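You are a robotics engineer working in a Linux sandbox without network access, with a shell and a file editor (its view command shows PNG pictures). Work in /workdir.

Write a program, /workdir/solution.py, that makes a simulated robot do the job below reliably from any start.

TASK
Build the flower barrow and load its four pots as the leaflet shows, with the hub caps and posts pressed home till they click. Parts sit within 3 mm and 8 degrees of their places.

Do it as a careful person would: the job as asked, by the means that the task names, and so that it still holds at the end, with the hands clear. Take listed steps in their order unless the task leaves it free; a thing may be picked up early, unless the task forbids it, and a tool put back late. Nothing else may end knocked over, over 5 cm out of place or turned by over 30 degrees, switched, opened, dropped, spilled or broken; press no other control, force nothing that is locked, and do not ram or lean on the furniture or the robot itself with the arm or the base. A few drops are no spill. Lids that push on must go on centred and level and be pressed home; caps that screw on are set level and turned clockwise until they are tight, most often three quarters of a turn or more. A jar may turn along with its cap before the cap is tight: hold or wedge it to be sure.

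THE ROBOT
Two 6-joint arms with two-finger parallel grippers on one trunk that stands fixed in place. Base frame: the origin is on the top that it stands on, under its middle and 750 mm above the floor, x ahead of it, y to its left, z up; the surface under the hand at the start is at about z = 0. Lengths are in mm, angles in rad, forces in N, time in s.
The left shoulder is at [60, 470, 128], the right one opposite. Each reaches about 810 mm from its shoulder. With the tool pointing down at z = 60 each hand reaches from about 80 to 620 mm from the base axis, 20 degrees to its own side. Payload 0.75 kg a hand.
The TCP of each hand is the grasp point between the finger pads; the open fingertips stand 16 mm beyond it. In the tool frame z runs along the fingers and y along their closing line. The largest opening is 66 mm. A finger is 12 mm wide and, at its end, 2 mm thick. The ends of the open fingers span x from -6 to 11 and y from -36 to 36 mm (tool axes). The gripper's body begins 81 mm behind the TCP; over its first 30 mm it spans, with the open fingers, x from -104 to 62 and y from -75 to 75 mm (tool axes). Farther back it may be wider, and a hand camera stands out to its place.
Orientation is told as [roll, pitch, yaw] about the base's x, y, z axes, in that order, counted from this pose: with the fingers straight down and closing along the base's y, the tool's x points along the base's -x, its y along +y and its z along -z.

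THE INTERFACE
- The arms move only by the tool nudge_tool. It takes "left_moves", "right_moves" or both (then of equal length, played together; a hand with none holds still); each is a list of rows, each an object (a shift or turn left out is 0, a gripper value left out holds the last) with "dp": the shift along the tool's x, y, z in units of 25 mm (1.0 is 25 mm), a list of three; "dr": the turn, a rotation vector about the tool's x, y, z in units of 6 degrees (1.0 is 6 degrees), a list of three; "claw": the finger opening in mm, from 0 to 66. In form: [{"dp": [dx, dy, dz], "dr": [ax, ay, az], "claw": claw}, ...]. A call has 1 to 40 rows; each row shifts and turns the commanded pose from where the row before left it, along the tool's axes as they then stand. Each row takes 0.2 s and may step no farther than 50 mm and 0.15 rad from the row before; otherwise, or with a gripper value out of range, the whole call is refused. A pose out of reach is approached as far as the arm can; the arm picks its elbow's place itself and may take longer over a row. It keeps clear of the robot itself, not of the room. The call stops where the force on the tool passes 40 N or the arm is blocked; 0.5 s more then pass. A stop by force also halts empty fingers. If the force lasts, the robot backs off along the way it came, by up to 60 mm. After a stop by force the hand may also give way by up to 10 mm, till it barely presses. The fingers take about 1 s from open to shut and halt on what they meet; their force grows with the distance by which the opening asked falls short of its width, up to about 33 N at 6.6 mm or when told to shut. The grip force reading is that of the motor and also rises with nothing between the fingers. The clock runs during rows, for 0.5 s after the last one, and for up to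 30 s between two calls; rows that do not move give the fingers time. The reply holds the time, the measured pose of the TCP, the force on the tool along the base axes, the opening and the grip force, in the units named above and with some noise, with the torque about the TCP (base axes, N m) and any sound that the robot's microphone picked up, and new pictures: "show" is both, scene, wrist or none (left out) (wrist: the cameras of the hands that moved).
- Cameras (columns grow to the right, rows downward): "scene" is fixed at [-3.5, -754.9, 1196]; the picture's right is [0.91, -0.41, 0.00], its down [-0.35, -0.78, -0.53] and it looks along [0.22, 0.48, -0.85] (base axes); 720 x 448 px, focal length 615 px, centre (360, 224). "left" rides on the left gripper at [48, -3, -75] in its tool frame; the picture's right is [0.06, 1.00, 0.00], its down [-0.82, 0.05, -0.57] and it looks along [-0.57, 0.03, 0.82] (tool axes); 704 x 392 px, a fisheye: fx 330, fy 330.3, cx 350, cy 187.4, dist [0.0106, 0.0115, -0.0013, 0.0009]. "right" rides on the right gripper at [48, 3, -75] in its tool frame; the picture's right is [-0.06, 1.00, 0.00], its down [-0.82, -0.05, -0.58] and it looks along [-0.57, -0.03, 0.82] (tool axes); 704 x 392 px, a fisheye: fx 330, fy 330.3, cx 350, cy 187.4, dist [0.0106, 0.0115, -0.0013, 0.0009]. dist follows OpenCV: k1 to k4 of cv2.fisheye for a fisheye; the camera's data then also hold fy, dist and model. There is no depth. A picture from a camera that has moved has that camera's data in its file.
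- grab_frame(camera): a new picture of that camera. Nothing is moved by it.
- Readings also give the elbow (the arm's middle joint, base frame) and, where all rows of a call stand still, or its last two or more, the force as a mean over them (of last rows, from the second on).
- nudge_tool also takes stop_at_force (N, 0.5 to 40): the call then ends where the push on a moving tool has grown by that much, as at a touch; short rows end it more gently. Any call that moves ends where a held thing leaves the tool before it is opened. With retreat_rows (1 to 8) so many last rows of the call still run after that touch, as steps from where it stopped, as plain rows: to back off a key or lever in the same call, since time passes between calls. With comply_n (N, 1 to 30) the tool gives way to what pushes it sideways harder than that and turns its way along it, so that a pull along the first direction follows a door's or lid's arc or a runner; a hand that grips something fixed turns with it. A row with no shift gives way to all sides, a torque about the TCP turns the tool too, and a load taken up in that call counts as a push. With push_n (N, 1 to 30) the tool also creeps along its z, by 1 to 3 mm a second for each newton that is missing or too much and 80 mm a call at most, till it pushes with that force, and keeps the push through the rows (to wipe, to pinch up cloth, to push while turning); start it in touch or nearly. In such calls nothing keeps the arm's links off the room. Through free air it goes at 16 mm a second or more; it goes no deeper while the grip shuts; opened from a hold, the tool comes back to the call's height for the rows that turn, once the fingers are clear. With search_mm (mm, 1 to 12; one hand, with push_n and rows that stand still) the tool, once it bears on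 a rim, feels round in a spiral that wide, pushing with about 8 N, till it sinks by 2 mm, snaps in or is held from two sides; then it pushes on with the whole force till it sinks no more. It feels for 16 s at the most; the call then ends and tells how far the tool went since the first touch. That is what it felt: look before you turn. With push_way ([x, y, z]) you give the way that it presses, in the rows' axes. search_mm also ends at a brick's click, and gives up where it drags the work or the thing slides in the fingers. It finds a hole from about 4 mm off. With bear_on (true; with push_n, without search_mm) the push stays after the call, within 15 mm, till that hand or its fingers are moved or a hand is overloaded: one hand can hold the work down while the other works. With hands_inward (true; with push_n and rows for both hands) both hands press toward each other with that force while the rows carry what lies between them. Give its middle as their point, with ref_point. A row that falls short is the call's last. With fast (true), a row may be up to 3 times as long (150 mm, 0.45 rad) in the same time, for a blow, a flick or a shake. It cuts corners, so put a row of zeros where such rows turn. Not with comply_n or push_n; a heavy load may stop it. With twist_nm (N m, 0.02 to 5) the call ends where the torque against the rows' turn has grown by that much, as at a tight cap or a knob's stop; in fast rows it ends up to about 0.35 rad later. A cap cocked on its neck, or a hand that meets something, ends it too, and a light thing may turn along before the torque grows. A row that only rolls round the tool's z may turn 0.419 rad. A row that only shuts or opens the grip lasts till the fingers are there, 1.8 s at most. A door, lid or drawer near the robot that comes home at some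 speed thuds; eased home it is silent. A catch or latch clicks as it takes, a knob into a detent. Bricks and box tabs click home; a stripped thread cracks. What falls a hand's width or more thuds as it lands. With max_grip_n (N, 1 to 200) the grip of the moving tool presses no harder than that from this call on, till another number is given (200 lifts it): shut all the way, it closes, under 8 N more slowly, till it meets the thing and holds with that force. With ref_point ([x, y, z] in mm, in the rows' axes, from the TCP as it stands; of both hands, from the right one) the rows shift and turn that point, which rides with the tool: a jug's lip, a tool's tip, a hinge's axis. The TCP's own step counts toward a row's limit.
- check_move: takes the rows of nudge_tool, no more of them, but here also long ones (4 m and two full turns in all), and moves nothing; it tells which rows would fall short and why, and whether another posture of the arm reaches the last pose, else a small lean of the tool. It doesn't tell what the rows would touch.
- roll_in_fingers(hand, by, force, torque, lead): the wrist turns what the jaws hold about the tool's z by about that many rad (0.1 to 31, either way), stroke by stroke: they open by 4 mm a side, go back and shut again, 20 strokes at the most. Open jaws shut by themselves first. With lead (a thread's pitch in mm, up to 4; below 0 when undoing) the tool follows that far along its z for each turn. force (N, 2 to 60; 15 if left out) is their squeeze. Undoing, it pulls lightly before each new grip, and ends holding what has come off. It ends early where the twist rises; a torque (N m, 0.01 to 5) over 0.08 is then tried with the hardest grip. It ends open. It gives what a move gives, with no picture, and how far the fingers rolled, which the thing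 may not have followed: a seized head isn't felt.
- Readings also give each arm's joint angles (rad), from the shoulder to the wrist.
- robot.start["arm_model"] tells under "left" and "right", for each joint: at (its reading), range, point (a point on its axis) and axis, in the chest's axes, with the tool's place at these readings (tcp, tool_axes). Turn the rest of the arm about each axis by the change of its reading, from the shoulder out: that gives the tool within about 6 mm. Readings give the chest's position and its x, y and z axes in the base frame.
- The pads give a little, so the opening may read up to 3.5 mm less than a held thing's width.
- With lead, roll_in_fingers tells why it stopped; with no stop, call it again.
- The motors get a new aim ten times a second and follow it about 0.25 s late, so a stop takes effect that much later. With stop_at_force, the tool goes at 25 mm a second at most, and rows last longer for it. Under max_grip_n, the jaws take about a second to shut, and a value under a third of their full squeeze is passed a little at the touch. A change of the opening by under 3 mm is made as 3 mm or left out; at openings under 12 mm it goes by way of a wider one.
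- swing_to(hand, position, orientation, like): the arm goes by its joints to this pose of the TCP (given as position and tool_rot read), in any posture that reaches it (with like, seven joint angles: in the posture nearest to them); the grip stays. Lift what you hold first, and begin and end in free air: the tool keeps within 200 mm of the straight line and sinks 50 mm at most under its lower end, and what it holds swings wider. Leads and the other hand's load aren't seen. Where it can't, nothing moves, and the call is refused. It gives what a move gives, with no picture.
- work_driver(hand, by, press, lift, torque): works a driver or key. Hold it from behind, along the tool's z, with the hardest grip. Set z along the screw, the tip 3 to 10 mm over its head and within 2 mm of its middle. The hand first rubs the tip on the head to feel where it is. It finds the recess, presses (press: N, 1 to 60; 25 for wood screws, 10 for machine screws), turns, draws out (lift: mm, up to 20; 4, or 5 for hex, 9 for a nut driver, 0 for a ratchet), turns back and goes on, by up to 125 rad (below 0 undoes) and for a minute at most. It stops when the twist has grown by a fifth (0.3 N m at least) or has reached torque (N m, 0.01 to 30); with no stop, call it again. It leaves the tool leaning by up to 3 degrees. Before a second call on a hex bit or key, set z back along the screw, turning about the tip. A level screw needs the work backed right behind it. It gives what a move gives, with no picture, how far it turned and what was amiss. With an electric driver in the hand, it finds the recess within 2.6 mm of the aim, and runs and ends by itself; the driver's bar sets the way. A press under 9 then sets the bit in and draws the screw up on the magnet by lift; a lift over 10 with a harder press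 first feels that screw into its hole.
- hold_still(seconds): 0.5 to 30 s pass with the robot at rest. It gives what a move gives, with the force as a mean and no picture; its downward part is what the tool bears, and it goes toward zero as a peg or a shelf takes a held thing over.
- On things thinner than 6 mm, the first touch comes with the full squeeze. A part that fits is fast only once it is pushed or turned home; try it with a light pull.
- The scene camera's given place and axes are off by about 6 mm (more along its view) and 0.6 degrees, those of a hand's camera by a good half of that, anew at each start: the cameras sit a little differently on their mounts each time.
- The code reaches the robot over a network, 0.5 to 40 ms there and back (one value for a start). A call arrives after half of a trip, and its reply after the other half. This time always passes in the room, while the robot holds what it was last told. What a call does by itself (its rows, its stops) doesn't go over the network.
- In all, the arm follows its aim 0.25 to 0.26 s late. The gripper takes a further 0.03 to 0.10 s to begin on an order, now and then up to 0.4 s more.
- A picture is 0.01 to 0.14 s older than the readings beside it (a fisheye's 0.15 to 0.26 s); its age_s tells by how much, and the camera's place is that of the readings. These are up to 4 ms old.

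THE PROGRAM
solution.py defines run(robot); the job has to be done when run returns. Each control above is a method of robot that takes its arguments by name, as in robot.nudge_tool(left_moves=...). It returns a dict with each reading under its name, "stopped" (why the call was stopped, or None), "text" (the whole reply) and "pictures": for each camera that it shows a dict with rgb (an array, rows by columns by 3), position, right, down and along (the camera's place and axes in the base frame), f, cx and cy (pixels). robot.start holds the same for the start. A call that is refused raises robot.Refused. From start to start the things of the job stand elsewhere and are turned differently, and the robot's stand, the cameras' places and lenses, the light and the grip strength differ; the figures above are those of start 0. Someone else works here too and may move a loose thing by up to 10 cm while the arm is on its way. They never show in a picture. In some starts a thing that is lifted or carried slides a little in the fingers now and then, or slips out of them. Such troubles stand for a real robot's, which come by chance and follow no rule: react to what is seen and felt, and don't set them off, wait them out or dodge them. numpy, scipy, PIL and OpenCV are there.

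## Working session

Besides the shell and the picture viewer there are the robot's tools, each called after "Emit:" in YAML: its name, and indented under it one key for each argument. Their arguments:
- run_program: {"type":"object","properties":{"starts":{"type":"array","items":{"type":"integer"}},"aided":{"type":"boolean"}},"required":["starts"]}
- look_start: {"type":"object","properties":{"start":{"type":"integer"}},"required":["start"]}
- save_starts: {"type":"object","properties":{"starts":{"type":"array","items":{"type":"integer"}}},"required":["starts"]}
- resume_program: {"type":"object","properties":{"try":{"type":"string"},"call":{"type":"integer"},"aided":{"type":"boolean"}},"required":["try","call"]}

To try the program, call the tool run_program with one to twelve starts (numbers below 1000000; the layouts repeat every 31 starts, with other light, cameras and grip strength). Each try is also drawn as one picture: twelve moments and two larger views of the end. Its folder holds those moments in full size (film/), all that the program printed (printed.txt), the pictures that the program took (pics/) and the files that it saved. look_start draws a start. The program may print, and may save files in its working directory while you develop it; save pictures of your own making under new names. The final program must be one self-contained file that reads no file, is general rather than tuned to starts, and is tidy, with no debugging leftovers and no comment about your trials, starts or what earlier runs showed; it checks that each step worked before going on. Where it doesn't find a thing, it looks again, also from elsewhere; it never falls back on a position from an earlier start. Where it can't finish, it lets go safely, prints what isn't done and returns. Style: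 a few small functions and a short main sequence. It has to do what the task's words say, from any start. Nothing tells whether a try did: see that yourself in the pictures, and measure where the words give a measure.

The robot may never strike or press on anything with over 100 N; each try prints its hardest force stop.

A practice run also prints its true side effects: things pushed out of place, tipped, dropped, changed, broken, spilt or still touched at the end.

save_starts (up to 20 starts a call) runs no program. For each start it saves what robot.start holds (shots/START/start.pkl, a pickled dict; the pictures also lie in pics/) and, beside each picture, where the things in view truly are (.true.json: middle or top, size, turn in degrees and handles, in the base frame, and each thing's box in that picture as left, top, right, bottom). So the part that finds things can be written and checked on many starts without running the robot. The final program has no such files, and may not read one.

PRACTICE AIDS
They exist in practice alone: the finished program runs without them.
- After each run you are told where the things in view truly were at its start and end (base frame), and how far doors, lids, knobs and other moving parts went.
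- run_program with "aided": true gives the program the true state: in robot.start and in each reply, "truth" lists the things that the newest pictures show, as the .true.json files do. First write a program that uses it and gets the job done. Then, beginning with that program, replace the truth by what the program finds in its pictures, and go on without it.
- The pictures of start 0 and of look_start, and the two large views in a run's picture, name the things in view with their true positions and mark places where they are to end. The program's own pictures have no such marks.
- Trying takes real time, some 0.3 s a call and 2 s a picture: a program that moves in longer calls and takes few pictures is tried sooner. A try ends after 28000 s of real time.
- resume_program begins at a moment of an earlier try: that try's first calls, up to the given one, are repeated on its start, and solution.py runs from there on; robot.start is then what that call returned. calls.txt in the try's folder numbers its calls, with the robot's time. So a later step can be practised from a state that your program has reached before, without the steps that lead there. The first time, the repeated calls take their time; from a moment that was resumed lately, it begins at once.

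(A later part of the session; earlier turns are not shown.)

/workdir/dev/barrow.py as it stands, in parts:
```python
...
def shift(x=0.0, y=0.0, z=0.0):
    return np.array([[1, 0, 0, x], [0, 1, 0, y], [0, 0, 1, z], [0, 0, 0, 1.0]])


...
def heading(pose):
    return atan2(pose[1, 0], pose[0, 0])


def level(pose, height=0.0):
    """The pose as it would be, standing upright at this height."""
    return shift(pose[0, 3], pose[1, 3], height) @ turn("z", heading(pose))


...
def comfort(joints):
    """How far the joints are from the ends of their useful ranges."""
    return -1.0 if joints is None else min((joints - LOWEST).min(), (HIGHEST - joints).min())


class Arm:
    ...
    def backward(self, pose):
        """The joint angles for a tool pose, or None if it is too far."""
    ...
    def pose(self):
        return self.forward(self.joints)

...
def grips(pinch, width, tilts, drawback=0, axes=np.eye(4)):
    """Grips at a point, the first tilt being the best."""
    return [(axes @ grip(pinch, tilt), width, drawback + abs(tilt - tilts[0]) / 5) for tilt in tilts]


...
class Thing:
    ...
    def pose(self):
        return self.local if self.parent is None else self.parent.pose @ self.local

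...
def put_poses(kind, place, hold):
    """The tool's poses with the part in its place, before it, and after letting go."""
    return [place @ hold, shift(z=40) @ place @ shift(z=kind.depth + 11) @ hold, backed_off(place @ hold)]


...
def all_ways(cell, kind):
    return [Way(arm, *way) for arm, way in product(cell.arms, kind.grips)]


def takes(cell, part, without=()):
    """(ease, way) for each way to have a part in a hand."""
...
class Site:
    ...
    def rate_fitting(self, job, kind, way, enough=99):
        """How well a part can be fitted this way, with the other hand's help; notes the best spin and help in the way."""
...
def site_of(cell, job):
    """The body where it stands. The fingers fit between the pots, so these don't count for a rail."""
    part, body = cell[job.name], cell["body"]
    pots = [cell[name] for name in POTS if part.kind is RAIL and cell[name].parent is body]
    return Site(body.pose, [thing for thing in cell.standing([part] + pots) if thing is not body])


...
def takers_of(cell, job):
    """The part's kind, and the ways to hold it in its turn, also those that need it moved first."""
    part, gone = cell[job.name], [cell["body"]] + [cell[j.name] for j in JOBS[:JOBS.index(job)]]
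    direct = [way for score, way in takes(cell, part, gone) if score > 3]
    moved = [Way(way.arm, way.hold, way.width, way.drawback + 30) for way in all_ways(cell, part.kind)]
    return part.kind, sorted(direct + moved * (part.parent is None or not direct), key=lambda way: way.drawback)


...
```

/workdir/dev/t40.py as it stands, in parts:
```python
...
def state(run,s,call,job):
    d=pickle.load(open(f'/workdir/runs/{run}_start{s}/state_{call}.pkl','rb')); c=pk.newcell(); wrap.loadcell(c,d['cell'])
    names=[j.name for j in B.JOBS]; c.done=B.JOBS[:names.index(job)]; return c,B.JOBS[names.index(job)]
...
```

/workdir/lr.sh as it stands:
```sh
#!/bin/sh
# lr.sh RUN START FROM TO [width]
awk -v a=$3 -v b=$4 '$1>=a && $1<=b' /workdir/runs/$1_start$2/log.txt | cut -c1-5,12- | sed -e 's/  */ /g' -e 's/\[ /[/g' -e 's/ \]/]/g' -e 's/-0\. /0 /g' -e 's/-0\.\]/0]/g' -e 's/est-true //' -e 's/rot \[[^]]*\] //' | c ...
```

```bash
cd /workdir; cat src/fb_finding.py; cat src/fa_seeing.py
```

```text
# ---------------------------------------------------------------- finding

def on_table(x, y):
    """Whether a thing may lie here."""
    reach = np.hypot(x - 60, abs(y) - 470)
    return (abs(x - 285) < 345) & (abs(y + 75) < 515) & (reach > 80) & (reach < 675) & (np.hypot(x, y) > 30)


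TABLE = np.array([(x, y, 10.0) for x in range(-30, 620, 30) for y in range(-560, 440, 30)
                  if 105 < hypot(x - 60, abs(y) - 470) < 640 and hypot(x, y) > 55])

FLOORS = {"block": (85, 100, 20), "body": (120, 40, 54)}


def leaflet_portrait(dice):
    """Points on the leaflet's white face, on its drawings and on the table before it; by colour."""
    def face(y, up):
        return np.c_[135 / 297 * up, y, 265 / 297 * up]

    across, up = dice.uniform((-210, 0), (210, 1), (150, 2)).T
    drawings = np.repeat([(100, 48), (-93, 50), (155, 128), (52, 128), (-45, 128), (-150, 128)], 10, axis=0)
    return {PRINT: face(across, 297 * up ** 1.5), WOOD: np.c_[-4 - 25 * up, across, 0 * up][:50],
            INK: face(*(drawings + dice.normal(0, 6, drawings.shape)).T)}


def portrait(things, rest, dice):
    """Points on top of these things, with the first at rest, and on the table round them; by colour."""
    shape = Shape()
    for thing in things:
        shape.include(thing.kind.shape, rest @ inverse(things[0].pose) @ thing.pose)
    balls, eye = shape.balls, 5000 * Z
    spots = dice.uniform((balls[:, :3] - balls[:, 3:]).min(0) - 8, (balls[:, :3] + balls[:, 3:]).max(0) + 8, (9000, 3))
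    rays = unit(spots * [1, 1, 0] - eye)
    (depth, colours), (wider, _), margin = shape.cast(eye, rays), shape.cast(eye, rays, 2), 5 + balls[:, 3].max() / 20
    around = shape.cast(eye, rays, margin)[0] + margin
    colours[np.isinf(wider) & np.isfinite(around)] = WOOD
    points = eye + rays * np.where(colours == WOOD, around, depth)[:, None]
    return {colour: dice.choice(points[colours == colour], 4 + int((colours == colour).sum() ** 0.5)) for colour in set(colours) - {0, PLAIN}}


def expected(cell, view, without):
    """Maps of how far a view's sight is free of what is known, and of that thing's colour."""
    height, width = view.rgb.shape[:2]
    pixels = np.dstack(np.meshgrid(np.arange(1.5, width, 4), np.arange(1.5, height, 4))).reshape(-1, 2)
    depth, known = cell.cover(view, without).cast(view.pose[:3, 3], view.rays(pixels), 1.5)
    depth = np.minimum(depth, 2000) * view.shows(pixels, 6)
    return [cv2.resize(np.float32(m).reshape(height // 4, -1), (width, height), interpolation=cv2.INTER_NEAREST) for m in (depth, known)]


def evidence(cell, view, things, colours):
    """For each colour a map of where it shows unexplained, of where it could, and of how far the sight is free."""
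    depth, known = expected(cell, view, things)
    maps = {}
    for colour in colours:
        tint = view.tints[PALE if colour == WOOD and WHITE not in colours and PRINT not in colours else colour]
        tint = cv2.dilate(tint, np.ones((3, 3))) / np.float32(255)
        telling = np.maximum(tint * (colour in (MOSS, PINK, PURPLE, GREEN, BLUE)), 1 - view.tints[DARK] / np.float32(255))
        telling *= (known == 0) if colour == WOOD else (known != colour) & (known != PRINT)
        maps[colour] = cv2.merge([telling * (2 * tint - 1), telling, depth])
    return maps


def placed(places, points):
    """The points, for each (x, y, heading)."""
    c, s = np.cos(places[:, 2:]), np.sin(places[:, 2:])
    x, y, z = points.T
    return np.dstack([places[:, :1] + c * x - s * y, places[:, 1:2] + s * x + c * y, 0 * c + z])


def likeness(views, maps, looks, places):
    """How well the pictures bear out a portrait at each of these places, from -1 to 1."""
    scores = []
    for colour, points in looks.items():
        points, total = placed(places, points), 0
        for view, its_maps in zip(views, maps):
            read = sample(its_maps[colour], view.project(points))
            total += (read[..., :2] * (read[..., 2:] > norm(points - view.pose[:3, 3])[..., None] - 3)).mean(1) / len(views)
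        scores.append(1.3 * total[:, 0] / (total[:, 1] + 0.3))
    return np.where(on_table(*places.T[:2]), 0.75 * np.average(scores, 0, [len(points) for points in looks.values()]) + 0.25 * np.min(scores, 0), -1)


def seeds(views, maps, looks, dice):
    """Places (x, y, heading) that put a point of a portrait on a pixel of its colour."""
    places = [np.zeros((1, 3))]
    for (view, its_maps), colour in product(zip(views, maps), set(looks) - {WOOD, PALE}):
        pixels = np.argwhere((its_maps[colour][..., 0] > 0.3) & (its_maps[colour][..., 2] > 150))[:, ::-1]
        pixels = dice.permutation(pixels)[:6000]
        points, rays, eye = dice.choice(looks[colour], len(pixels)), view.rays(pixels), view.pose[:3, 3]
        spots = eye + rays * ((points[:, 2] - eye[2]) / np.minimum(rays[:, 2], -0.01))[:, None]
        angles = dice.uniform(-pi, pi, len(pixels))
        middles = spots[:, :2] @ [1, 1j] - points[:, :2] @ [1, 1j] * np.exp(1j * angles)
        found = np.c_[middles.real, middles.imag, angles]
        places.append(found[on_table(middles.real, middles.imag)][:1200 // len(views)])
    return np.vstack(places)


def likely_places(views, maps, looks, dice):
    """The few places, best first, where a portrait suits the pictures: (likeness, pose)."""
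    size = max(norm(points[:, :2]).max() for points in looks.values())
    places = seeds(views, maps, looks, dice)
    for jitter in np.array([0.2, 0.12, 0.08, 0.05, 0.03, 0.02, 0.01, 0]) * (size + 15):
        scores, best = likeness(views, maps, looks, places), []
        left = np.argsort(-scores)[:400]
        while len(left) and len(best) < 6 + jitter * 150 / (size + 15):
            best.append(left[0])
            gaps = places[left] - places[left[0]]
            left = left[norm(gaps[:, :2]) + size * abs(np.sin(gaps[:, 2] / 2)) > max(8, jitter)]
        places, scores = places[best], scores[best]
        steps = dice.standard_t(2, (len(best), 500 // len(best), 3)) * [jitter, jitter, jitter / size] / 2
        steps[:, 1, 2], steps[:, :2, :2], steps[:, 0, 2] = pi, 0, 0
        found, places = places, (places[:, None] + steps).reshape(-1, 3)
    return [(score, shift(x, y) @ turn("z", angle)) for score, (x, y, angle) in zip(scores, found)]


def coloured_places(cell, view, thing, rest):
    """The few places, best first, where a view has the colours of a thing at this rest: (likeness, pose)."""
    group = [thing] + [t for t in cell.riders(thing) if t is not thing and not t.lost]
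    looks = portrait(group, rest, cell.dice)
    return likely_places([view], [evidence(cell, view, group, looks)], looks, cell.dice)[:3]


def ridged_places(cell, view, post, rest):
    """The same for a lying post, which has the table's colour but shows as a light bar between two shadows."""
    x, y = np.meshgrid(*[np.arange(-420, 420, 1.5)] * 2)
    spots, found = np.dstack([x, y, 0 * x]) + [*view.pose[:2, 3], rest[2, 3]], []
    pixels = view.project(spots)
    free = view.shows(pixels) & (sample(expected(cell, view, [post])[0], pixels) > norm(spots - view.pose[:3, 3]) + 1)
    wooden = sample(cv2.add(view.tints[PALE], view.tints[TAN]), pixels) / 255 * free * on_table(*spots.T[:2]).T * (spots[..., 1] > -500)
    image = np.float32(np.dstack([np.log(sample(view.rgb, pixels).sum(2) + 60), wooden]))
    for angle in range(0, 180, 3):
        light, wooden = cv2.split(cv2.warpAffine(image, cv2.getRotationMatrix2D((280, 280), angle, 1), x.shape))
        light = cv2.blur(light, (9, 1))
        shade = cv2.erode(light, np.ones((3, 1)))
        ridge = np.tanh((cv2.blur(light, (1, 3)) - np.maximum(np.roll(shade, 6, 0), np.roll(shade, -6, 0))).clip(0) / 0.15) * wooden
        onward = cv2.blur(cv2.dilate(ridge, np.ones((3, 1))), (21, 1))
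        _, score, _, (i, j) = cv2.minMaxLoc(cv2.blur(ridge, (69, 1)) - 0.3 * (np.roll(onward, 52, 1) + np.roll(onward, -52, 1)))
        found.append((score - 0.15, shift(*view.pose[:2, 3]) @ spin("z", angle) @ shift(x[j, i], y[j, i]) @ spin("z", 90)))
    return [way for way in found if way is max((other for other in found if apart(way[1], other[1]) < 40), key=first)]


def floor_under(cell, place):
    """The height of what a small thing would lie on here; with the last pot in, the deck has no room for it."""
    tops = [top for name, (*half, top) in FLOORS.items()
            if (abs(apply(inverse(cell[name].pose), place[:3, 3])[:2]) < half).all() and cell["purple pot"].parent is not cell[name]]
    return max(tops, default=0)


def guesses(cell, view, thing):
    """Where a lost thing may be, by this view: (likeness, carrier, pose on it). At first all things stand upright."""
    found, known = [(0.8, *home) for home in thing.homes], [parent.pose @ local for parent, local in thing.homes]
    kind, fallen = thing.kind, cell.ready and thing.name not in FLOORS
    floors = [0] + [top for *_, top in FLOORS.values()] * (fallen and kind is not AWNING)
    fixtures = Room([t for t in cell.things if fallen and t.kind in (LEAFLET, FOOT, STAND)])
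    for rest, floor in product(kind.rests + kind.falls if fallen else kind.rests[:1], floors):
        odds, rest = (1 if rest is kind.rests[0] else 0.8) * (0.8 if floor else 1), shift(z=floor) @ rest
        for score, place in (ridged_places if kind is POST else coloured_places)(cell, view, thing, rest):
            new = all(apart(place @ rest, pose) > 15 for pose in known) and all(apart(place @ rest, pose) > kind.size for pose in thing.decoys)
            if score > 0.25 and new and floor in (0, floor_under(cell, place)) and fixtures.gap_to(thing, place @ rest) > -4:
                found += [(score * odds, None, place @ s @ rest) for s in (EITHER_WAY if kind is BODY else UPRIGHT)]
    return found


def leeway(cell, thing):
    """How far a fit may move a thing that is sought."""
    return SEATED if thing.parent else LYING if cell.ready else ROUGH


def detect(cell, views, thing, within=2000):
    """Puts a thing where its colours and edges suit these views best; gives the share of its edges that are seen there."""
    best, last = (0.2, 0, thing.parent, thing.local), thing.pose
    for view in views:
        for score, thing.parent, thing.local in guesses(cell, view, thing):
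            if apart(thing.pose, last) < within:
                fit = search(cell, view, thing, leeway(cell, thing))
                thing.put(fit.pose, thing.parent)
                merit = score * fit.quality * fit.count ** 0.1 * (fit.count >= 14)
                best = max(best, (merit, fit.quality, thing.parent, thing.local), key=first)
    _, quality, thing.parent, thing.local = best
    return quality


def still_there(cell, view, thing):
    """Tells whether a thing is plainly seen about where it was last; pots blur the edges of what carries them."""
    fit, laden = search(cell, view, thing, leeway(cell, thing)), any(cell[name].parent is thing for name in POTS)
    if fit.quality > (0.56 if laden else 0.72) and fit.count > 50:
        thing.put(fit.pose, thing.parent)
        return True
    return False


def postures(thing):
    """The other ways in which a loose thing may lie at its place."""
    points, kind = apply(thing.pose, thing.kind.shape.points), thing.kind
    middle = apply(thing.pose, (0, 0, (kind.balls[:, 2].min() + kind.balls[:, 2].max()) / 2))
    place = shift(*middle[:2], points[:, 2].min()) @ turn("z", heading(thing.pose))
    return [place @ s @ rest for s, rest in product(ROUND[::3] if kind.size < 60 else EITHER_WAY, kind.rests + kind.falls)]


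def borne_out(cell, views, thing, pose):
    """Fits a loose thing, from this pose, to each view in turn; gives (balance of its edges, their share seen, pose)."""
    fits, thing.local = [], pose
    for view in views:
        fits.append(sight(cell, view, thing, LYING, 8 * (thing.kind.size > 60)))
    return sum(fit.balance for fit in fits), np.median([fit.quality for fit in fits]), thing.local


def leaning(cell, views, thing):
    """The pose at which the lines of sight to a thing, fitted freely in each view, cross."""
    fits, points = [(view, search(cell, view, thing, ASKEW, 20)) for view in views], thing.kind.balls[::3, :3]

    def misfit(six):
        moved = apply(thing.pose @ twist(six), points)
        errors = [(view.project(moved) - view.project(apply(fit.pose, points))).ravel() * fit.quality ** 3 for view, fit in fits]
        return np.concatenate(errors + [six / 10])

    return thing.pose @ twist(least_squares(misfit, np.zeros(6), loss="soft_l1").x)


def examine(cell, thing):
    """Finds out how a loose thing lies, by close looks from several sides; gives the share of its edges seen in them."""
    near = (135 + thing.kind.size / 3, 190 + thing.kind.size / 2)
    ways = [unit(s[:3, 0] + 2 * Z) for s in ROUND[::6]] if thing.kind is POST else [s[:3, 0] for s in ROUND[:12:3]]
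    views = [look_at(cell, [thing], cell.free_arms, near, way).look() for way in ways]
    best = max((borne_out(cell, views, thing, pose) for pose in [thing.pose] + postures(thing)), key=first)
    if thing.kind.size > 55 and thing.name not in FLOORS:
        thing.local = best[2]
        balance, *askew = borne_out(cell, views, thing, leaning(cell, views, thing))
        best = max(best, (balance - 15 - abs(balance) / 5, *askew), key=first)
    _, quality, thing.local = best
    return quality


def confirm(cell, thing):
    """Takes closer looks at what seems to be a thing; gives the share of its edges seen in them."""
    try:
        quality = detect(cell, [look_at(cell, [thing], cell.free_arms, (190, 330)).look()], thing, 100 + thing.kind.size / 2)
        return examine(cell, thing) if quality and cell.ready and thing.parent is None else quality
    except NoWay:
        return 0


def find_leaflet(cell, views, leaflet):
    looks = leaflet_portrait(cell.dice)
    score, place = likely_places(views, [evidence(cell, view, [leaflet], looks) for view in views], looks, cell.dice)[0]
    if score > 0.14:
        leaflet.local, leaflet.lost = place, False


def find(cell, views, thing):
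    """Seeks a lost thing in these views and, in doubt, takes a closer look."""
    last = thing.parent, thing.local
    thing.lost = not still_there(cell, views[-1], thing)
    if thing.lost:
        quality, seemed, enough = detect(cell, views, thing), thing.pose, 0.6 if thing.kind is POST else 0.5
        fallen = cell.ready and thing.parent is None
        thing.tumbled |= fallen and quality > 0
        if quality and (fallen or quality < 0.72):
            quality = confirm(cell, thing)
            if fallen and quality < enough:
                thing.decoys.append(seemed)
        thing.lost = quality < enough
    if thing.lost and cell.ready:
        thing.parent, thing.local = last


def in_sight(view, cover):
    """How well a view shows each spot of the table, from 0 to 1."""
    eye = view.pose[:3, 3]
    depth, rays = norm(TABLE - eye), unit(TABLE - eye)
    shown = view.shows(view.project(TABLE), 22) & (cover.cast(eye, rays, 5)[0] > depth)
    return shown * np.clip((-rays[:, 2] - 0.55) / 0.15, 0, 1) * np.clip((660 - depth) / 100, 0, 1)


def look_round(cell, odds):
    """Takes a picture of those spots of the table that have the best odds."""
    ways = []
    for arm in cell.free_arms:
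        scenery = cell.scenery().include(arm.mate.hand_shape(arm.mate.joints))
        for tool in viewpoints(cell, arm, cell.dice.choice(TABLE, 250, p=odds / odds.sum()), (300, 450), (-35, 20)):
            ways.append((odds @ in_sight(*imagined(arm, tool, scenery)) / (1 + norm(arm.backward(tool) - arm.joints) / 20), arm, tool))
    if not ways:
        raise Trouble("no hand can get a look at the table")
    _, arm, tool = max(ways, key=first)
    cell.travel(arm, tool)
    return arm.look()


def survey(cell, things, least=1):
    """Looks over the table, first around where these things were, till all of them are found."""
    odds, views = 0.01 + sum(np.exp(-norm(TABLE - thing.pose[:3, 3]) / 50) for thing in things), []
    for thing in things:
        thing.lost, thing.decoys = True, []
    while any(thing.lost for thing in things):
        if len(views) == 16:
            raise Trouble(f"the {next(thing.name for thing in things if thing.lost)} can't be found")
        views.append(look_round(cell, odds))
        odds = odds * (1 - 0.9 * in_sight(views[-1], cell.cover(views[-1])))
        for thing in things * (len(views) >= least):
            if thing.lost and thing.kind is LEAFLET:
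                find_leaflet(cell, views, thing)
            elif thing.lost:
                find(cell, views if len(views) == least else views[-1:], thing)


# ---------------------------------------------------------------- looking

ROUGH = (12, 12, 2, 1, 1, 6)
ASKEW = (12, 12, 12, 15, 15, 10)
LYING = (10, 10, 0.1, 0.03, 0.03, 8)
LOOSE = (6, 6, 1.5, 0.6, 0.6, 4)
SHOVED = (6, 6, 1, 0.1, 0.1, 4)
NUDGED = (2, 2, 0.7, 0.15, 0.15, 1)
SEATED = (2, 2, 2, 3, 3, 3)
HELD = (1.5, 0.4, 1.5, 1.5, 4, 1)
END_ON = (0.1, 0.4, 0.1, 1.5, 0.1, 1)
SIDE_ON = (5, 0.2, 2, 0.5, 4, 0.2)
WATCHED = (4, 4, 3, 0.6, 0.6, 0.6)
WATCHED_BASE = (6, 6, 4, 0.6, 0.6, 4)


def calibrate_mount(arm):
    """Finds where the camera truly sits, from the open fingers in its picture."""
    view = arm.look()
    fit = Fit(view, fingers_shape(arm.width), arm.pose, (6, 6, 6, 0.2, 0.2, 0.2), Shape(), (30, 22, 16, 12, 8, 5, 3, 2, 2))
    arm.mount = inverse(fit.pose) @ view.pose


def vantage(target, distance, course, tilt, side):
    """The tool's pose from which the camera has a target in the free part of its picture."""
    facing = shift(*target) @ spin("z", course) @ spin("y", -tilt) @ spin("x", side)
    return facing @ DOWN @ shift(0.34 * distance - 48, 0, 75 - 0.94 * distance)


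def viewpoints(cell, arm, targets, distances, tilts, clearance=35):
    """Random tool poses, within reach and clear of everything, that look at these targets."""
    room, hand = cell.room(arm), cell.laden_hand(arm)
    for target in targets:
        tool = vantage(target, *cell.dice.uniform(*zip(distances, (-180, 180), tilts, (-18, 18))))
        joints = arm.backward(tool)
        if comfort(joints) > 0.12 and foot_gap(tool) > 20 and room.gap(arm.balls(joints, hand)) > clearance:
            yield tool


def imagined(arm, tool, scenery):
    """The camera as it would be with the tool at this pose, and all that would block its sight."""
    lens = copy(arm.view)
    lens.pose = tool @ arm.mount
    return lens, copy(scenery).include(fingers_shape(arm.width), tool)


def look_at(cell, things, arms, distances=(150, 280), across=None, clearance=25):
    """Goes to where one of these hands sees the most of all these things, best along the way across; gives that hand."""
    middle, ways = np.mean([apply(t.pose, t.kind.balls[:, :3].mean(0)) for t in things if t.kind is not BODY or len(things) == 1], 0), []
    for arm in arms:
        sceneries = [cell.scenery([thing]).include(arm.mate.hand_shape(arm.mate.joints)) for thing in things]
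        for tool in islice(viewpoints(cell, arm, [middle] * 600, distances, (-55, 35), clearance), 25):
            merit = 1 if across is None else (across @ unit((tool @ arm.mount)[:3, 3] - middle)) ** 2
            for thing, scenery in zip(things, sceneries):
                lens, cover = imagined(arm, tool, scenery)
                merit *= len(Edges(lens, thing.kind.shape, thing.pose, cover).points) ** (1 if thing is things[0] else 0.5)
            ways.append((merit / (1 + norm(arm.backward(tool) - arm.joints) / 10), arm, tool))
    if not ways:
        raise NoWay(f"no hand can get a look at the {things[0].name}")
    _, arm, tool = max(ways, key=first)
    cell.travel(arm, tool)
    return arm


def best_fit(view, shape, guess, spread, cover, starts, axes):
    """Fits a shape near the guess and, while that isn't clearly right, from these ever wider groups of starts."""
    def fit(start, reaches):
        return Fit(view, shape, start, spread, cover, reaches, axes)

    merit = attrgetter("merit")
    best = max(fit(guess, (3, 2)), fit(guess, (8, 5, 3, 2)), key=merit)
    for enough, group in zip((0.7, 0.55), starts):
        if best.quality < enough and not best.hidden:
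            wide = fit(max((fit(guess @ axes @ start @ inverse(axes), (12, 8, 5, 3)) for start in group), key=merit).pose, (3, 2))
            best = wide if wide.merit > 1.3 * best.merit else best
    return best


def search(cell, view, thing, spread, doubt=0):
    """The best fit of a thing that may be this far from where it is expected; the spread is in level axes."""
    pace = 0.05 * apart(view.pose, thing.pose)
    steps = np.arange(-(doubt // pace), doubt // pace + 1) * pace
    starts = [[shift(x, y) @ spin("z", a) for x, y, a in product(steps, steps, turns)] for turns in ((0,), (-6, 6)) if doubt]
    axes = inverse(thing.pose) @ shift(*thing.pose[:3, 3])
    shape, cover = cell.figure(thing), cell.cover(view, cell.riders(thing))
    best = best_fit(view, shape, thing.pose, spread, cover, starts, axes)
    for side in SIDES * (shape.period > 0 and thing.parent is None):
        while (beside := Fit(view, shape, best.pose @ shift(side * shape.period), spread, cover, (3, 2), axes)).merit > 1.05 * best.merit:
            best = beside
    return best


def sight(cell, view, thing, spread, doubt=0, alone=False):
    """Corrects where a thing stands, along with what carries it unless alone; gives the fit."""
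    fit = search(cell, view, thing, spread, doubt)
    if fit.good:
        moved = thing if alone else thing.root
        moved.put(fit.pose @ inverse(thing.pose) @ moved.pose, moved.parent)
    return fit


def sight_load(cell, view, part, spread=HELD, slides=(4, 9)):
    """Corrects how a part lies in the fingers, where it may have slid and turned; gives the fit."""
    starts = [[shift(x, 0, z) @ spin("y", a) for x, z, a in product((-far, 0, far), (-far, 0, far), np.arange(-1, 1.1, 4 / far) * far * 3)]
              for far in slides]
    fit = best_fit(view, part.kind.shape, part.pose, spread, cell.cover(view, [part]), starts, inverse(part.local) @ shift(*PINCH))
    if fit.good:
        part.put(fit.pose, part.parent)
    return fit


def slopes_of(image):
    """How steeply an image changes along its rows and along its columns."""
    return np.dstack([norm(np.atleast_3d(cv2.Sobel(image, cv2.CV_32F, *way))) for way in ((1, 0), (0, 1))])


def sight_rail(cell, view, rail, span=18):
    """Corrects the pose of a rail, seen from the side, by its even face and sharp outline; tells whether it was seen."""
    eye = apply(inverse(rail.pose), view.pose[:3, 3])
    x, z = np.meshgrid(np.arange(-112, 112.1, 0.5), np.arange(-22, 38.1, 0.5))
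    spots = np.dstack([x, np.full_like(x, 2.6 * np.sign(eye[1])), z])
    rays, depth = unit(spots - eye).reshape(-1, 3), norm(spots - eye)
    hit = rail.kind.shape.cast(eye, rays)[0].reshape(x.shape)
    hidden = cell.cover(view, [rail]).cast(view.pose[:3, 3], rays @ rail.pose[:3, :3].T, 1)[0].reshape(x.shape) < depth
    shown = (view.shows(view.project(apply(rail.pose, spots))) & ~hidden)[..., None]
    face, whole = (cv2.GaussianBlur(np.float32(mask), (0, 0), 1.2) for mask in (abs(hit - depth) < 2.5, np.isfinite(hit)))
    outline = (slopes_of(face) / 2 + slopes_of(whole)) * shown * np.where((z < 3) | (abs(x) > 83), 2, 1)[..., None]
    even, found = (face > 0.95)[..., None] * shown, []
    pattern = np.float32(outline / (outline.sum((0, 1)) + 300) - even / (2 * even.sum() + 600))[20:-20, 2 * span:-2 * span]
    for tilt in np.arange(-12, 12.1, 0.5):
        pose = rail.pose @ spin("y", tilt)
        edges = np.tanh(slopes_of(np.log(sample(view.rgb, view.project(apply(pose, spots))) + 20)) / 0.6)
        _, score, _, (i, j) = cv2.minMaxLoc(cv2.matchTemplate(edges, pattern, cv2.TM_CCORR))
        found.append((score, pose @ shift(i / 2 - span, 0, j / 2 - 10)))
    score, pose = max(found, key=first)
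    if score > 0.45:
        rail.put(pose, rail.parent)
    return score > 0.45


def solve_offsets(cell, sightings):
    """Finds the joint offsets, and the body's place, that best explain how the body was seen; gives the misfit."""
    body = cell["body"]

    def place(x):
        return shift(x[12], x[13]) @ body.pose @ turn("z", x[14] / 100)

    def misfit(x):
        offsets, back = dict(zip(cell.arms, x[:12].reshape(2, 6) / 100)), inverse(place(x))
        errors = [untwist(back @ arm.forward(raw + offsets[arm]) @ arm.mount @ seen) * [1.4, 1.4, 1.4, 130, 200, 250]
                  for arm, raw, seen in sightings]
        return np.concatenate(errors + [x[:12] / np.tile([2.5, 1.2, 1.2, 4, 3, 4], 2)])

    best = least_squares(misfit, np.concatenate([arm.offsets * 100 for arm in cell.arms] + [np.zeros(3)]), loss="soft_l1")
    cell.left.offsets, cell.right.offsets = best.x[:12].reshape(2, 6) / 100
    body.local = place(best.x)
    return abs(best.fun).max()


def calibrate_joints(cell):
    """Each hand looks at the body from several sides; the readings are corrected till the views agree."""
    body, sightings, misfit = cell["body"], [], 99
    body.ground()
    for arm in cell.arms:
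        tools = viewpoints(cell, arm, [apply(body.pose, (0, 0, 50))] * 600, (235, 320), (-35, 35), 25)
        choice, visited, seen = list(map(arm.backward, tools)), [arm.joints], 0
        while seen < 6 and len(visited) < min(seen + 6, len(choice)):
            visited.append(max(choice, key=lambda q: norm((q - visited) * [1, 1, 1, 1.5, 1, 0.5]).min()))
            cell.travel(arm, arm.forward(visited[-1]))
            view = arm.look()
            fit = search(cell, view, body, (30, 30, 12, 3, 3, 5), 30 if seen < 2 else 15)
            if fit.quality > 0.6 and fit.count > 100:
                sightings.append((arm, arm.raw, inverse(view.pose) @ fit.pose))
                misfit, seen = solve_offsets(cell, sightings), seen + 1
        cell.park(arm)
        if seen < 4 or misfit > 12:
            raise Trouble(f"the {arm.name} hand's views of the body don't agree")
```

```bash
cd /workdir; grep -n -E "JOB|TROUBLE|Trouble|trouble" runs/029_start212/log.txt | cut -c1-150 | head -50; ls runs/029_start212 | head -60 | tr '\n' ' '
```

```text
194:  90  257.4     TROUBLE the right arm was stopped in row 6 (right hand): the held thing left the tool; the commanded pose is now the measured one
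244: 120  332.5     TROUBLE the right arm was stopped in row 6 (right hand): the held thing left the tool; the commanded pose is now the measured one
304: 158  413.5 === JOB wheel 1 real 457s cpu 45s
388: 200  502.7 === JOB wheel 2 real 548s cpu 46s
468: 239  583.1 === JOB cap 1 real 640s cpu 47s
549: 280  671.6 === JOB cap 2 real 728s cpu 49s
678: 358  836.3 === JOB white pot real 912s cpu 55s
734: 382  873.9 === JOB blue pot real 948s cpu 56s
792: 408  914.6 === JOB yellow pot real 1007s cpu 57s
850: 434  956.0 === JOB purple pot real 1055s cpu 58s
909: 461 1002.9 === JOB rail 1 real 1112s cpu 59s
987: 497 1084.7 === JOB rail 2 real 1193s cpu 64s
1057: 528 1151.3 === JOB post 1 real 1257s cpu 67s
1135: 568 1227.0 === JOB post 2 real 1365s cpu 69s
1199: 597 1274.0 === JOB awning real 1468s cpu 70s
1267: 630 1335.6 === JOB sign real 1646s cpu 72s
1273: 630 1335.6   TROUBLE there is no way to fit the sign
1299: 642 1367.2 === JOB sign real 1669s cpu 74s
1305: 642 1367.2   TROUBLE there is no way to fit the sign
1326: 650 1389.8 === JOB sign real 1695s cpu 75s
1332: 650 1389.8   TROUBLE there is no way to fit the sign
1356: 659 1412.0 === JOB sign real 1709s cpu 77s
1362: 659 1412.0   TROUBLE there is no way to fit the sign
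1382: 667 1428.6 === JOB sign real 1718s cpu 77s
1388: 667 1428.6   TROUBLE there is no way to fit the sign
1407: 674 1444.3 === JOB sign real 1731s cpu 78s
1413: 674 1444.3   TROUBLE there is no way to fit the sign
1432: 681 1459.9 === JOB sign real 1740s cpu 79s
1438: 681 1459.9   TROUBLE there is no way to fit the sign
1462: 690 1480.3 === JOB sign real 1753s cpu 80s
1468: 690 1480.3   TROUBLE there is no way to fit the sign
1493: 700 1501.5 === JOB sign real 1771s cpu 82s
1499: 700 1501.5   TROUBLE there is no way to fit the sign
1524: 710 1522.6 === JOB sign real 1785s cpu 84s
1530: 710 1522.6   TROUBLE there is no way to fit the sign
calls.txt film film.png log.txt o pics printed.txt solution.py state_158.pkl state_200.pkl state_239.pkl state_280.pkl state_358.pkl state_382.pkl state_408.pkl state_434.pkl state_461.pkl state_497.pkl state_528.pkl state_568.pkl state_597.pkl state_630.pkl state_642.pkl state_650.pkl state_659.pkl state_667.pkl state_674.pkl state_681.pkl state_690.pkl state_700.pkl state_710.pkl 
```

```bash
cd /workdir/dev; cat > t42.py <<'E'
import t40,barrow as B,numpy as np,time
c,job=t40.state('029',212,630,'sign'); part=c['sign']
for t in c.things: print(t.name,t.pose[:3,3],np.degrees(B.heading(t.pose)).round(),getattr(t.parent,'name',None))
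print('takes',[(round(s,1),w.arm.name,w.drawback) for s,w in B.takes(c,part)])
site=B.site_of(c,job)
print('fit',[(round(site.rate_fitting(job,part.kind,w,15),1),w.arm.name,w.drawback) for w in B.all_ways(c,part.kind)])
wanted = [way for way in B.all_ways(c, part.kind) if site.rate_fitting(job, part.kind, way, 15) > 2]
print(len(wanted))
E
python t42.py 2>&1 | cut -c1-1500; cd ..; ./lr.sh 029 212 630 631 200 | head -20
```

```text
body [226.  -18.5   0.4] 19.0 None
block [324.7 200.8   0.3] -100.0 None
awning [225.4 -19.  148.5] 19.0 body
leaflet [471.9 -66.7   0. ] 1.0 None
white pot [154.8 -42.8  45. ] 19.0 body
blue pot [202.1 -26.7  45.3] 19.0 body
yellow pot [249.5 -10.6  45.5] 19.0 body
purple pot [296.8   5.5  45.8] 19.0 body
cap 2 [193.3 -93.6  30. ] 19.0 body
cap 1 [154.3  21.   30.2] 19.0 body
wheel 1 [155.7  17.   30.2] 19.0 body
wheel 2 [191.9 -89.6  30. ] 19.0 body
rail 1 [236.1 -49.   54.4] 19.0 body
rail 2 [215.5  11.6  54.5] 19.0 body
post 1 [123.5 -53.4  53.9] 19.0 body
post 2 [328.  16.  55.] 19.0 body
sign [340.6 145.3  20.2] -100.0 block
foot [ 60. 470.   0.] 0.0 None
foot [  60. -470.    0.] 0.0 None
stand [0. 0. 0.] 0.0 None
takes [(np.float64(31.5), 'left', 0.0), (np.float64(24.3), 'left', 2.4), (np.float64(31.4), 'left', 2.4), (np.float64(31.2), 'left', 4.8), (np.float64(31.2), 'left', 4.8), (np.float64(31.5), 'left', 4.0), (np.float64(22.4), 'left', 6.4), (np.float64(31.4), 'left', 6.4), (np.float64(31.2), 'left', 8.8), (np.float64(31.2), 'left', 8.8), (np.float64(29.8), 'left', 4.0), (np.float64(31.4), 'left', 6.4), (np.float64(31.4), 'left', 6.4), (np.float64(31.2), 'left', 8.8), (np.float64(31.2), 'left', 8.8)]
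fit [(-1.0, 'left', 0.0), (-1.0, 'left', 2.4), (-1.0, 'left', 2.4), (-1.0, 'left', 4.8), (-1.0, 'left', 4.8), (-1.0, 'left', 4.0), (-1.0, 'left', 6.4), (-1.0, 'left', 6.4), (-1.0, 'left', 8.8), (-1.0, 'left', 8.8), (-1.0, 'left', 4.0), (-1.0, 'left', 6.4), (-1.0, 'left', 6.4), (-1.0, 'left', 8.8), (-1.0, 'left', 8.8), (-1.0, 'left', 15.0), (-1.0, 'left', 37.0), (-1.0, 'left', 37.0), (-1.0, 'left', 15.0), (-1.0, 'left', 37.0), (-1.0, 'left', 37.0), (-1.0, 'left', 15.0), (-1.0, 'left', 37.0), (-1.0, 'left', 37.0), (-1.0, 'left', 15.0), (-1.0, 'left', 37.0), (-1.0, 'left', 37.0), (np.float64(24.9), 'right', 0.0), (np.float64(31.4), 'right', 2.4), (np.float64(31.4), 'right', 2.4), (np.float64(31.1), 'right', 4.8), (np.float64(31.1), 'right', 4.8), (np.float64(23.4), 'right', 4.0), (np.float64(30.9), 'right', 6.4), (np.float64(31.4), 'right', 6.4), (np.float64(31.1), 'right', 8.8), (np.float64(31.1), 'right', 8.8), (np.float64(26.0), 'right', 4.0), (np.float64(31.4), 'right', 6.4), (np.float64(18.9), 'right', 6.4), (np.float64(31.1), 'right', 8.8), (np.float64(31.1), 'right', 8.8), (-1.0, 'right', 15.0), (-1.0, 'right', 37.0), (-1.0, 'right', 37.0), (-1.0, 'right', 15.0), (-1.0, 'right', 37.0), (-1.0, 'right', 37.0), (-1.0, 'right', 15.0), (-1.0, 'right', 37.0), (-1.0, 'right', 37.0), (-1.0, 'right', 15.0), (-1.0, 'right', 37.0), (-1.0, 'right', 37.0)]
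15
 630 LOOK #140 left
 630 search body q 0.76 n 371 moved [1. 1.6 0.6 0.1 -0.1 0.1] [[-1.2 0.2 0.5] yaw -0.2 tilt 0.3/0]
 630 search awning q 0.87 n 438 moved [0.2 -0.6 0.3 -0.3 -0.2 0.3] [[-1.4 0.5 0.3] yaw 0.1 tilt 0.5/0]
 630 -> home True offsets [0. 0. 0.] [0 0 0.]
 630 press_posts
 630 === JOB sign real 1646s cpu 72s
 630 do_job sign
 630 make_way sign
 630 carry sign
 630 hand_over sign
 630 make_room
 630 TROUBLE there is no way to fit the sign
 630 recover
 631 relax l moved [0. 0. 0.] F [-0.7 0.2 0.] 
```

View /workdir/runs/029_start212/film.png

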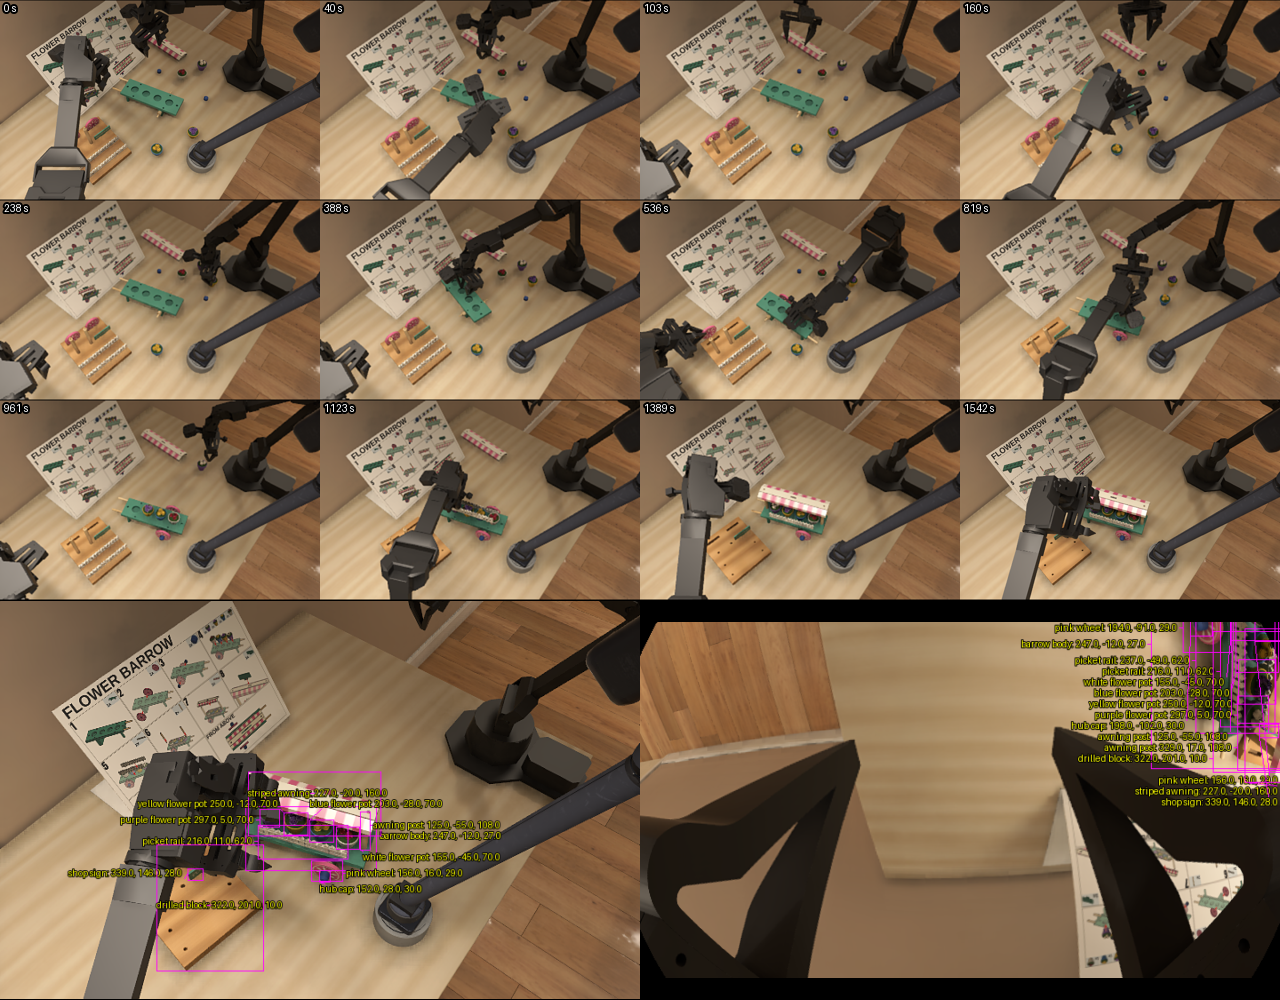

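```bash
cd /workdir; sed -n 1,110p src/d_arm.py
```

```text
# ---------------------------------------------------------------- the arms

DOWN = np.diag([-1.0, 1, -1, 1])
PINCH = np.array([3.5, 0, 11])
UPPER_ARM, CRANK, FOREARM, HAND, OPEN = 305.94, 0.1974, 300.0, 200.0, 66
LOWEST = np.array([-2.9, -1.7, 0.45, -2.9, 0.28, -2.95])
HIGHEST = np.array([2.9, 1.15, 3.0, 2.9, 2.12, 2.95])
STIFFNESS = np.array([300.0, 300, 300, 140, 140, 100])
HAND_BALLS = np.array(
    [(x, y, -93, 20) for x in (-12, 12) for y in np.linspace(-66, 66, 7)]
    + [(x, y, z, 20) for x, z in ((-96, -114), (-74, -126), (-46, -128)) for y in (-12, 12)]
    + [(51, 0, -86, 19), (32, 0, -92, 12), (-8, 0, -124, 36), (0, 0, -160, 42), (0, 0, -200, 48)], float)


def grip(pinch, tilt=0.0):
    """The tool's pose that pinches at this point along y; with a tilt it comes from -x, camera low."""
    return shift(*pinch) @ spin("y", -tilt) @ DOWN @ shift(*-PINCH)


@cache
def hand_balls(opening):
    """Balls (x, y, z, radius) that cover the hand with a little to spare."""
    balls = [HAND_BALLS]
    for side, depth in product(SIDES, (15.5, 10, 3, -6, -17, -30, -45, -62)):
        a, b, c, d = np.array(finger_section(depth, opening, side))
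        corners = [a, b, c, d] + [(a + b) / 2, (c + d) / 2, (b + d) / 2] * (depth < 0)
        balls.append(np.c_[corners, np.full(len(corners), 1.5 + (15.5 - depth) / 20)])
    return np.vstack(balls)


def move_balls(pose, balls):
    moved = balls.copy()
    moved[:, :3] = apply(pose, balls[:, :3])
    return moved


def foot_gap(tool):
    """How much nearer the robot lets a hand come to its feet."""
    x, y, z = apply(tool, [(0, 27, -72), (0, -27, -72)]).T
    return norm(np.c_[x - 60, abs(y) - 470, np.maximum(z - 35, 0)]).min() - 158


def comfort(joints):
    """How far the joints are from the ends of their useful ranges."""
    return -1.0 if joints is None else min((joints - LOWEST).min(), (HIGHEST - joints).min())


class Arm:
    """One arm. Its joints and pose are the true ones: the readings plus the calibrated offsets."""

    parent = None

    def __init__(self, robot, name, clicks):
        self.robot, self.name, self.side = robot, name, 1 if name == "right" else -1
        self.shoulder = np.array([60, -470 * self.side, 128.0])
        self.offsets, self.learnt = np.zeros(6), np.zeros((2, 6))
        self.mount = shift(48, 3 * self.side, -75) @ spin("z", 3.35 * self.side) @ spin("y", -35.06) @ spin("z", 90)
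        self.mate = self.aim = self.wanted = self.view = None
        self.claw, self.clicks, self.shunned = OPEN, clicks, []
        self.read(robot.start)

    def links(self, joints):
        """The elbow's place and the tool's pose."""
        q = joints * [self.side, 1, 1, self.side, 1, self.side]
        elbow = shift(*self.shoulder) @ turn("z", q[0]) @ turn("y", q[1]) @ shift(60, 0, 300)
        wrist = elbow @ turn("y", q[2]) @ shift(z=FOREARM) @ turn("z", q[3]) @ turn("y", q[4])
        return elbow[:3, 3], wrist @ turn("z", q[5]) @ shift(z=HAND)

    def forward(self, joints):
        return self.links(joints)[1]

    def backward(self, pose):
        """The joint angles for a tool pose, or None if it is too far."""
        x, y, z = pose[:3, 3] - HAND * pose[:3, 2] - self.shoulder
        far = hypot(x, y, z)
        if not 60 < far < UPPER_ARM + FOREARM - 0.5:
            return None
        waist = atan2(y, x)
        shoulder = atan2(hypot(x, y), z) - acos((UPPER_ARM ** 2 + far ** 2 - FOREARM ** 2) / (2 * UPPER_ARM * far)) - CRANK
        elbow = pi - acos((UPPER_ARM ** 2 + FOREARM ** 2 - far ** 2) / (2 * UPPER_ARM * FOREARM)) + CRANK
        rest = turn("y", -shoulder - elbow) @ turn("z", -waist) @ pose
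        return np.array([self.side * waist, shoulder, elbow, self.side * atan2(rest[1, 2], rest[0, 2]),
                         acos(max(-1, min(1, rest[2, 2]))), self.side * atan2(rest[2, 1], -rest[2, 0])])

    def jacobian(self, joints):
        """The tool's shift and turn, in its own axes, for each joint's turn."""
        back = inverse(self.forward(joints))
        return np.column_stack([untwist(back @ self.forward(joints + d)) * 1e4 for d in np.eye(6) * 1e-4])

    def balls(self, joints, hand):
        """Balls that cover the forearm and, given in the tool's axes, the hand and its load."""
        elbow, tool = self.links(joints)
        wrist = tool[:3, 3] - HAND * tool[:3, 2]
        forearm = wrist + np.outer(np.linspace(0.15, 1, 6), elbow - wrist)
        return np.vstack([move_balls(tool, hand), np.c_[forearm, [48, 42, 38, 38, 42, 55]]])

    def filled(self, tools, opening):
        """The balls that the arm fills at these tool poses."""
        return np.vstack([self.balls(self.backward(tool), hand_balls(min(OPEN, round(opening)))) for tool in tools])

    def read(self, reply):
        roll, pitch, yaw = reply[self.name + "_tool_rot"]
        self.told = shift(*reply[self.name + "_position"]) @ turn("z", yaw) @ turn("y", pitch) @ turn("x", roll) @ DOWN
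        self.posture = list(reply[self.name + "_joint angles"])
        self.raw = np.delete(self.posture, 2)
        finer = self.backward(self.told)
        if finer is not None and abs(finer - self.raw).max() < 0.02:
            self.raw = finer
        self.width = reply[self.name + "_grip_width"]
```

```bash
cd /workdir/dev; cat > t43.py <<'E'
import t40,barrow as B,numpy as np,time
for call,jn in (158,'wheel 1'),(200,'wheel 2'),(239,'cap 1'),(280,'cap 2'),(358,'white pot'),(461,'rail 1'),(568,'post 2'),(630,'sign'):
    c,job=t40.state('029',212,call,jn); body=c['body']
    job=B.JOBS[-1]; place=B.level(body.pose)@job.on_body
    hold=B.SIGN.grips[0][0]
    print(call,body.pose[:3,3],np.degrees(B.heading(body.pose)).round(1),[[round(B.comfort(c.left.backward(p)),2) for p in B.put_poses(B.SIGN,place,s@hold)] for s in B.SIGN.spins])
for dy in range(-10,60,10):
    place=B.shift(0,dy)@B.level(body.pose)@job.on_body
    print(dy,[[round(B.comfort(c.left.backward(p)),2) for p in B.put_poses(B.SIGN,place,s@hold)] for s in B.SIGN.spins], c.left.backward(B.put_poses(B.SIGN,place,hold)[1]))
E
python t43.py 2>&1 | sed 's/np.float64//g' | cut -c1-200
```

```text
158 [250.4  -8.3   0. ] 180.0 [[(0.34), -1.0, (-0.12)], [(0.31), -1.0, -1.0]]
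200 [252.8 -12.7  -0. ] -179.9 [[(0.29), -1.0, -1.0], [(0.26), -1.0, -1.0]]
239 [255.8 -10.4  -0.8] 178.9 [[(0.3), -1.0, -1.0], [(0.27), -1.0, -1.0]]
280 [258.  -18.2   0.6] 178.5 [[(0.2), -1.0, -1.0], [(0.16), -1.0, -1.0]]
358 [232.  -16.3  -0.9] 16.2 [[(0.31), -1.0, -1.0], [(0.32), -1.0, -1.0]]
461 [224.9 -23.7  -0.3] 16.4 [[(0.26), -1.0, -1.0], [(0.26), -1.0, -1.0]]
568 [225.9 -18.7  -0.4] 18.0 [[(0.31), -1.0, -1.0], [(0.31), -1.0, -1.0]]
630 [226.  -18.5   0.4] 18.8 [[(0.31), -1.0, -1.0], [(0.31), -1.0, -1.0]]
-10 [[(0.2), -1.0, -1.0], [(0.2), -1.0, -1.0]] None
0 [[(0.31), -1.0, -1.0], [(0.31), -1.0, -1.0]] None
10 [[(0.39), (-0.09), (0.06)], [(0.39), (-0.09), (0.06)]] [ 1.2  0.7  0.4 -0.   2.1  1.6]
20 [[(0.43), (0.11), (0.2)], [(0.43), (0.11), (0.2)]] [ 1.2  0.6  0.6 -0.   2.   1.6]
30 [[(0.45), (0.2), (0.25)], [(0.45), (0.2), (0.25)]] [ 1.2  0.5  0.7 -0.   1.9  1.5]
40 [[(0.48), (0.24), (0.29)], [(0.48), (0.24), (0.29)]] [ 1.2  0.5  0.8 -0.   1.9  1.5]
50 [[(0.5), (0.27), (0.31)], [(0.5), (0.27), (0.32)]] [ 1.2  0.4  0.9 -0.   1.8  1.5]
```

```bash
cd /workdir/dev; cat > t43.py <<'E'
import t40,barrow as B,numpy as np,time
for call,jn in (158,'wheel 1'),(280,'cap 2'),(358,'white pot'),(630,'sign'):
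    c,job=t40.state('029',212,call,jn); body=c['body']
    job=B.JOBS[-1]
    k,ways=B.takers_of(c,job)
    print(call,c['sign'].pose[:3,3],[(w.arm.name,w.drawback) for w in ways if w.arm.name=='right'])
    print([(round(s,1),w.arm.name,w.drawback) for s,w in B.takes(c,c['sign'],[body]) if w.arm.name=='right'])
E
python t43.py 2>&1 | sed 's/np.float64//g' | cut -c1-300; cd ..; ./lr.sh 029 212 280 330 130 | grep -v -E "move |relax|claw|look_at|LOOK|search" | head -30
```

```text
158 [341.2 144.4  20.9] [('right', 8.8), ('right', 8.8)]
[((21.3), 'right', 8.8), ((23.0), 'right', 8.8)]
280 [340.4 143.1  18. ] [('right', 8.8), ('right', 8.8)]
[((21.6), 'right', 8.8), ((23.4), 'right', 8.8)]
358 [340.4 143.1  18. ] [('right', 8.8), ('right', 8.8)]
[((21.6), 'right', 8.8), ((23.4), 'right', 8.8)]
630 [340.6 145.3  20.2] [('right', 8.8), ('right', 8.8)]
[((21.1), 'right', 8.8), ((22.9), 'right', 8.8)]
 280 press_posts
 280 === JOB cap 2 real 728s cpu 49s
 280 do_job cap 2
 280 make_way cap 2
 280 make_room
 280 carry blue pot
 280 take_hold right blue pot [1.1 0. 41.5] 42.5
 290 set_down right blue pot [120. -215. 0.]
 292 sight_load blue pot q 0.76 n 77 moved [-0.1 0 0.8 0.1 -0.3 0.] [[-2.2 0. -0.6] yaw -15.3 tilt 0.6/1]
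 294 withdraw right 47.1
 297 carry body
 297 take_hold right body [0. -3.5 64.5] 20
 306 set_down right body [230. -10. 0.]
 308 sight_load body q 0.80 n 243 moved [0 -0.4 0.3 -0.3 0.1 0.1] [[-0.8 -1.4 -0.5] yaw -0.8 tilt 0.4/0]
 310 withdraw right 29.1
 313 take_hold right cap 2 [1.8 6.6 20.8] 18
 323 touch left [-52.5 2.5 69.5]
```

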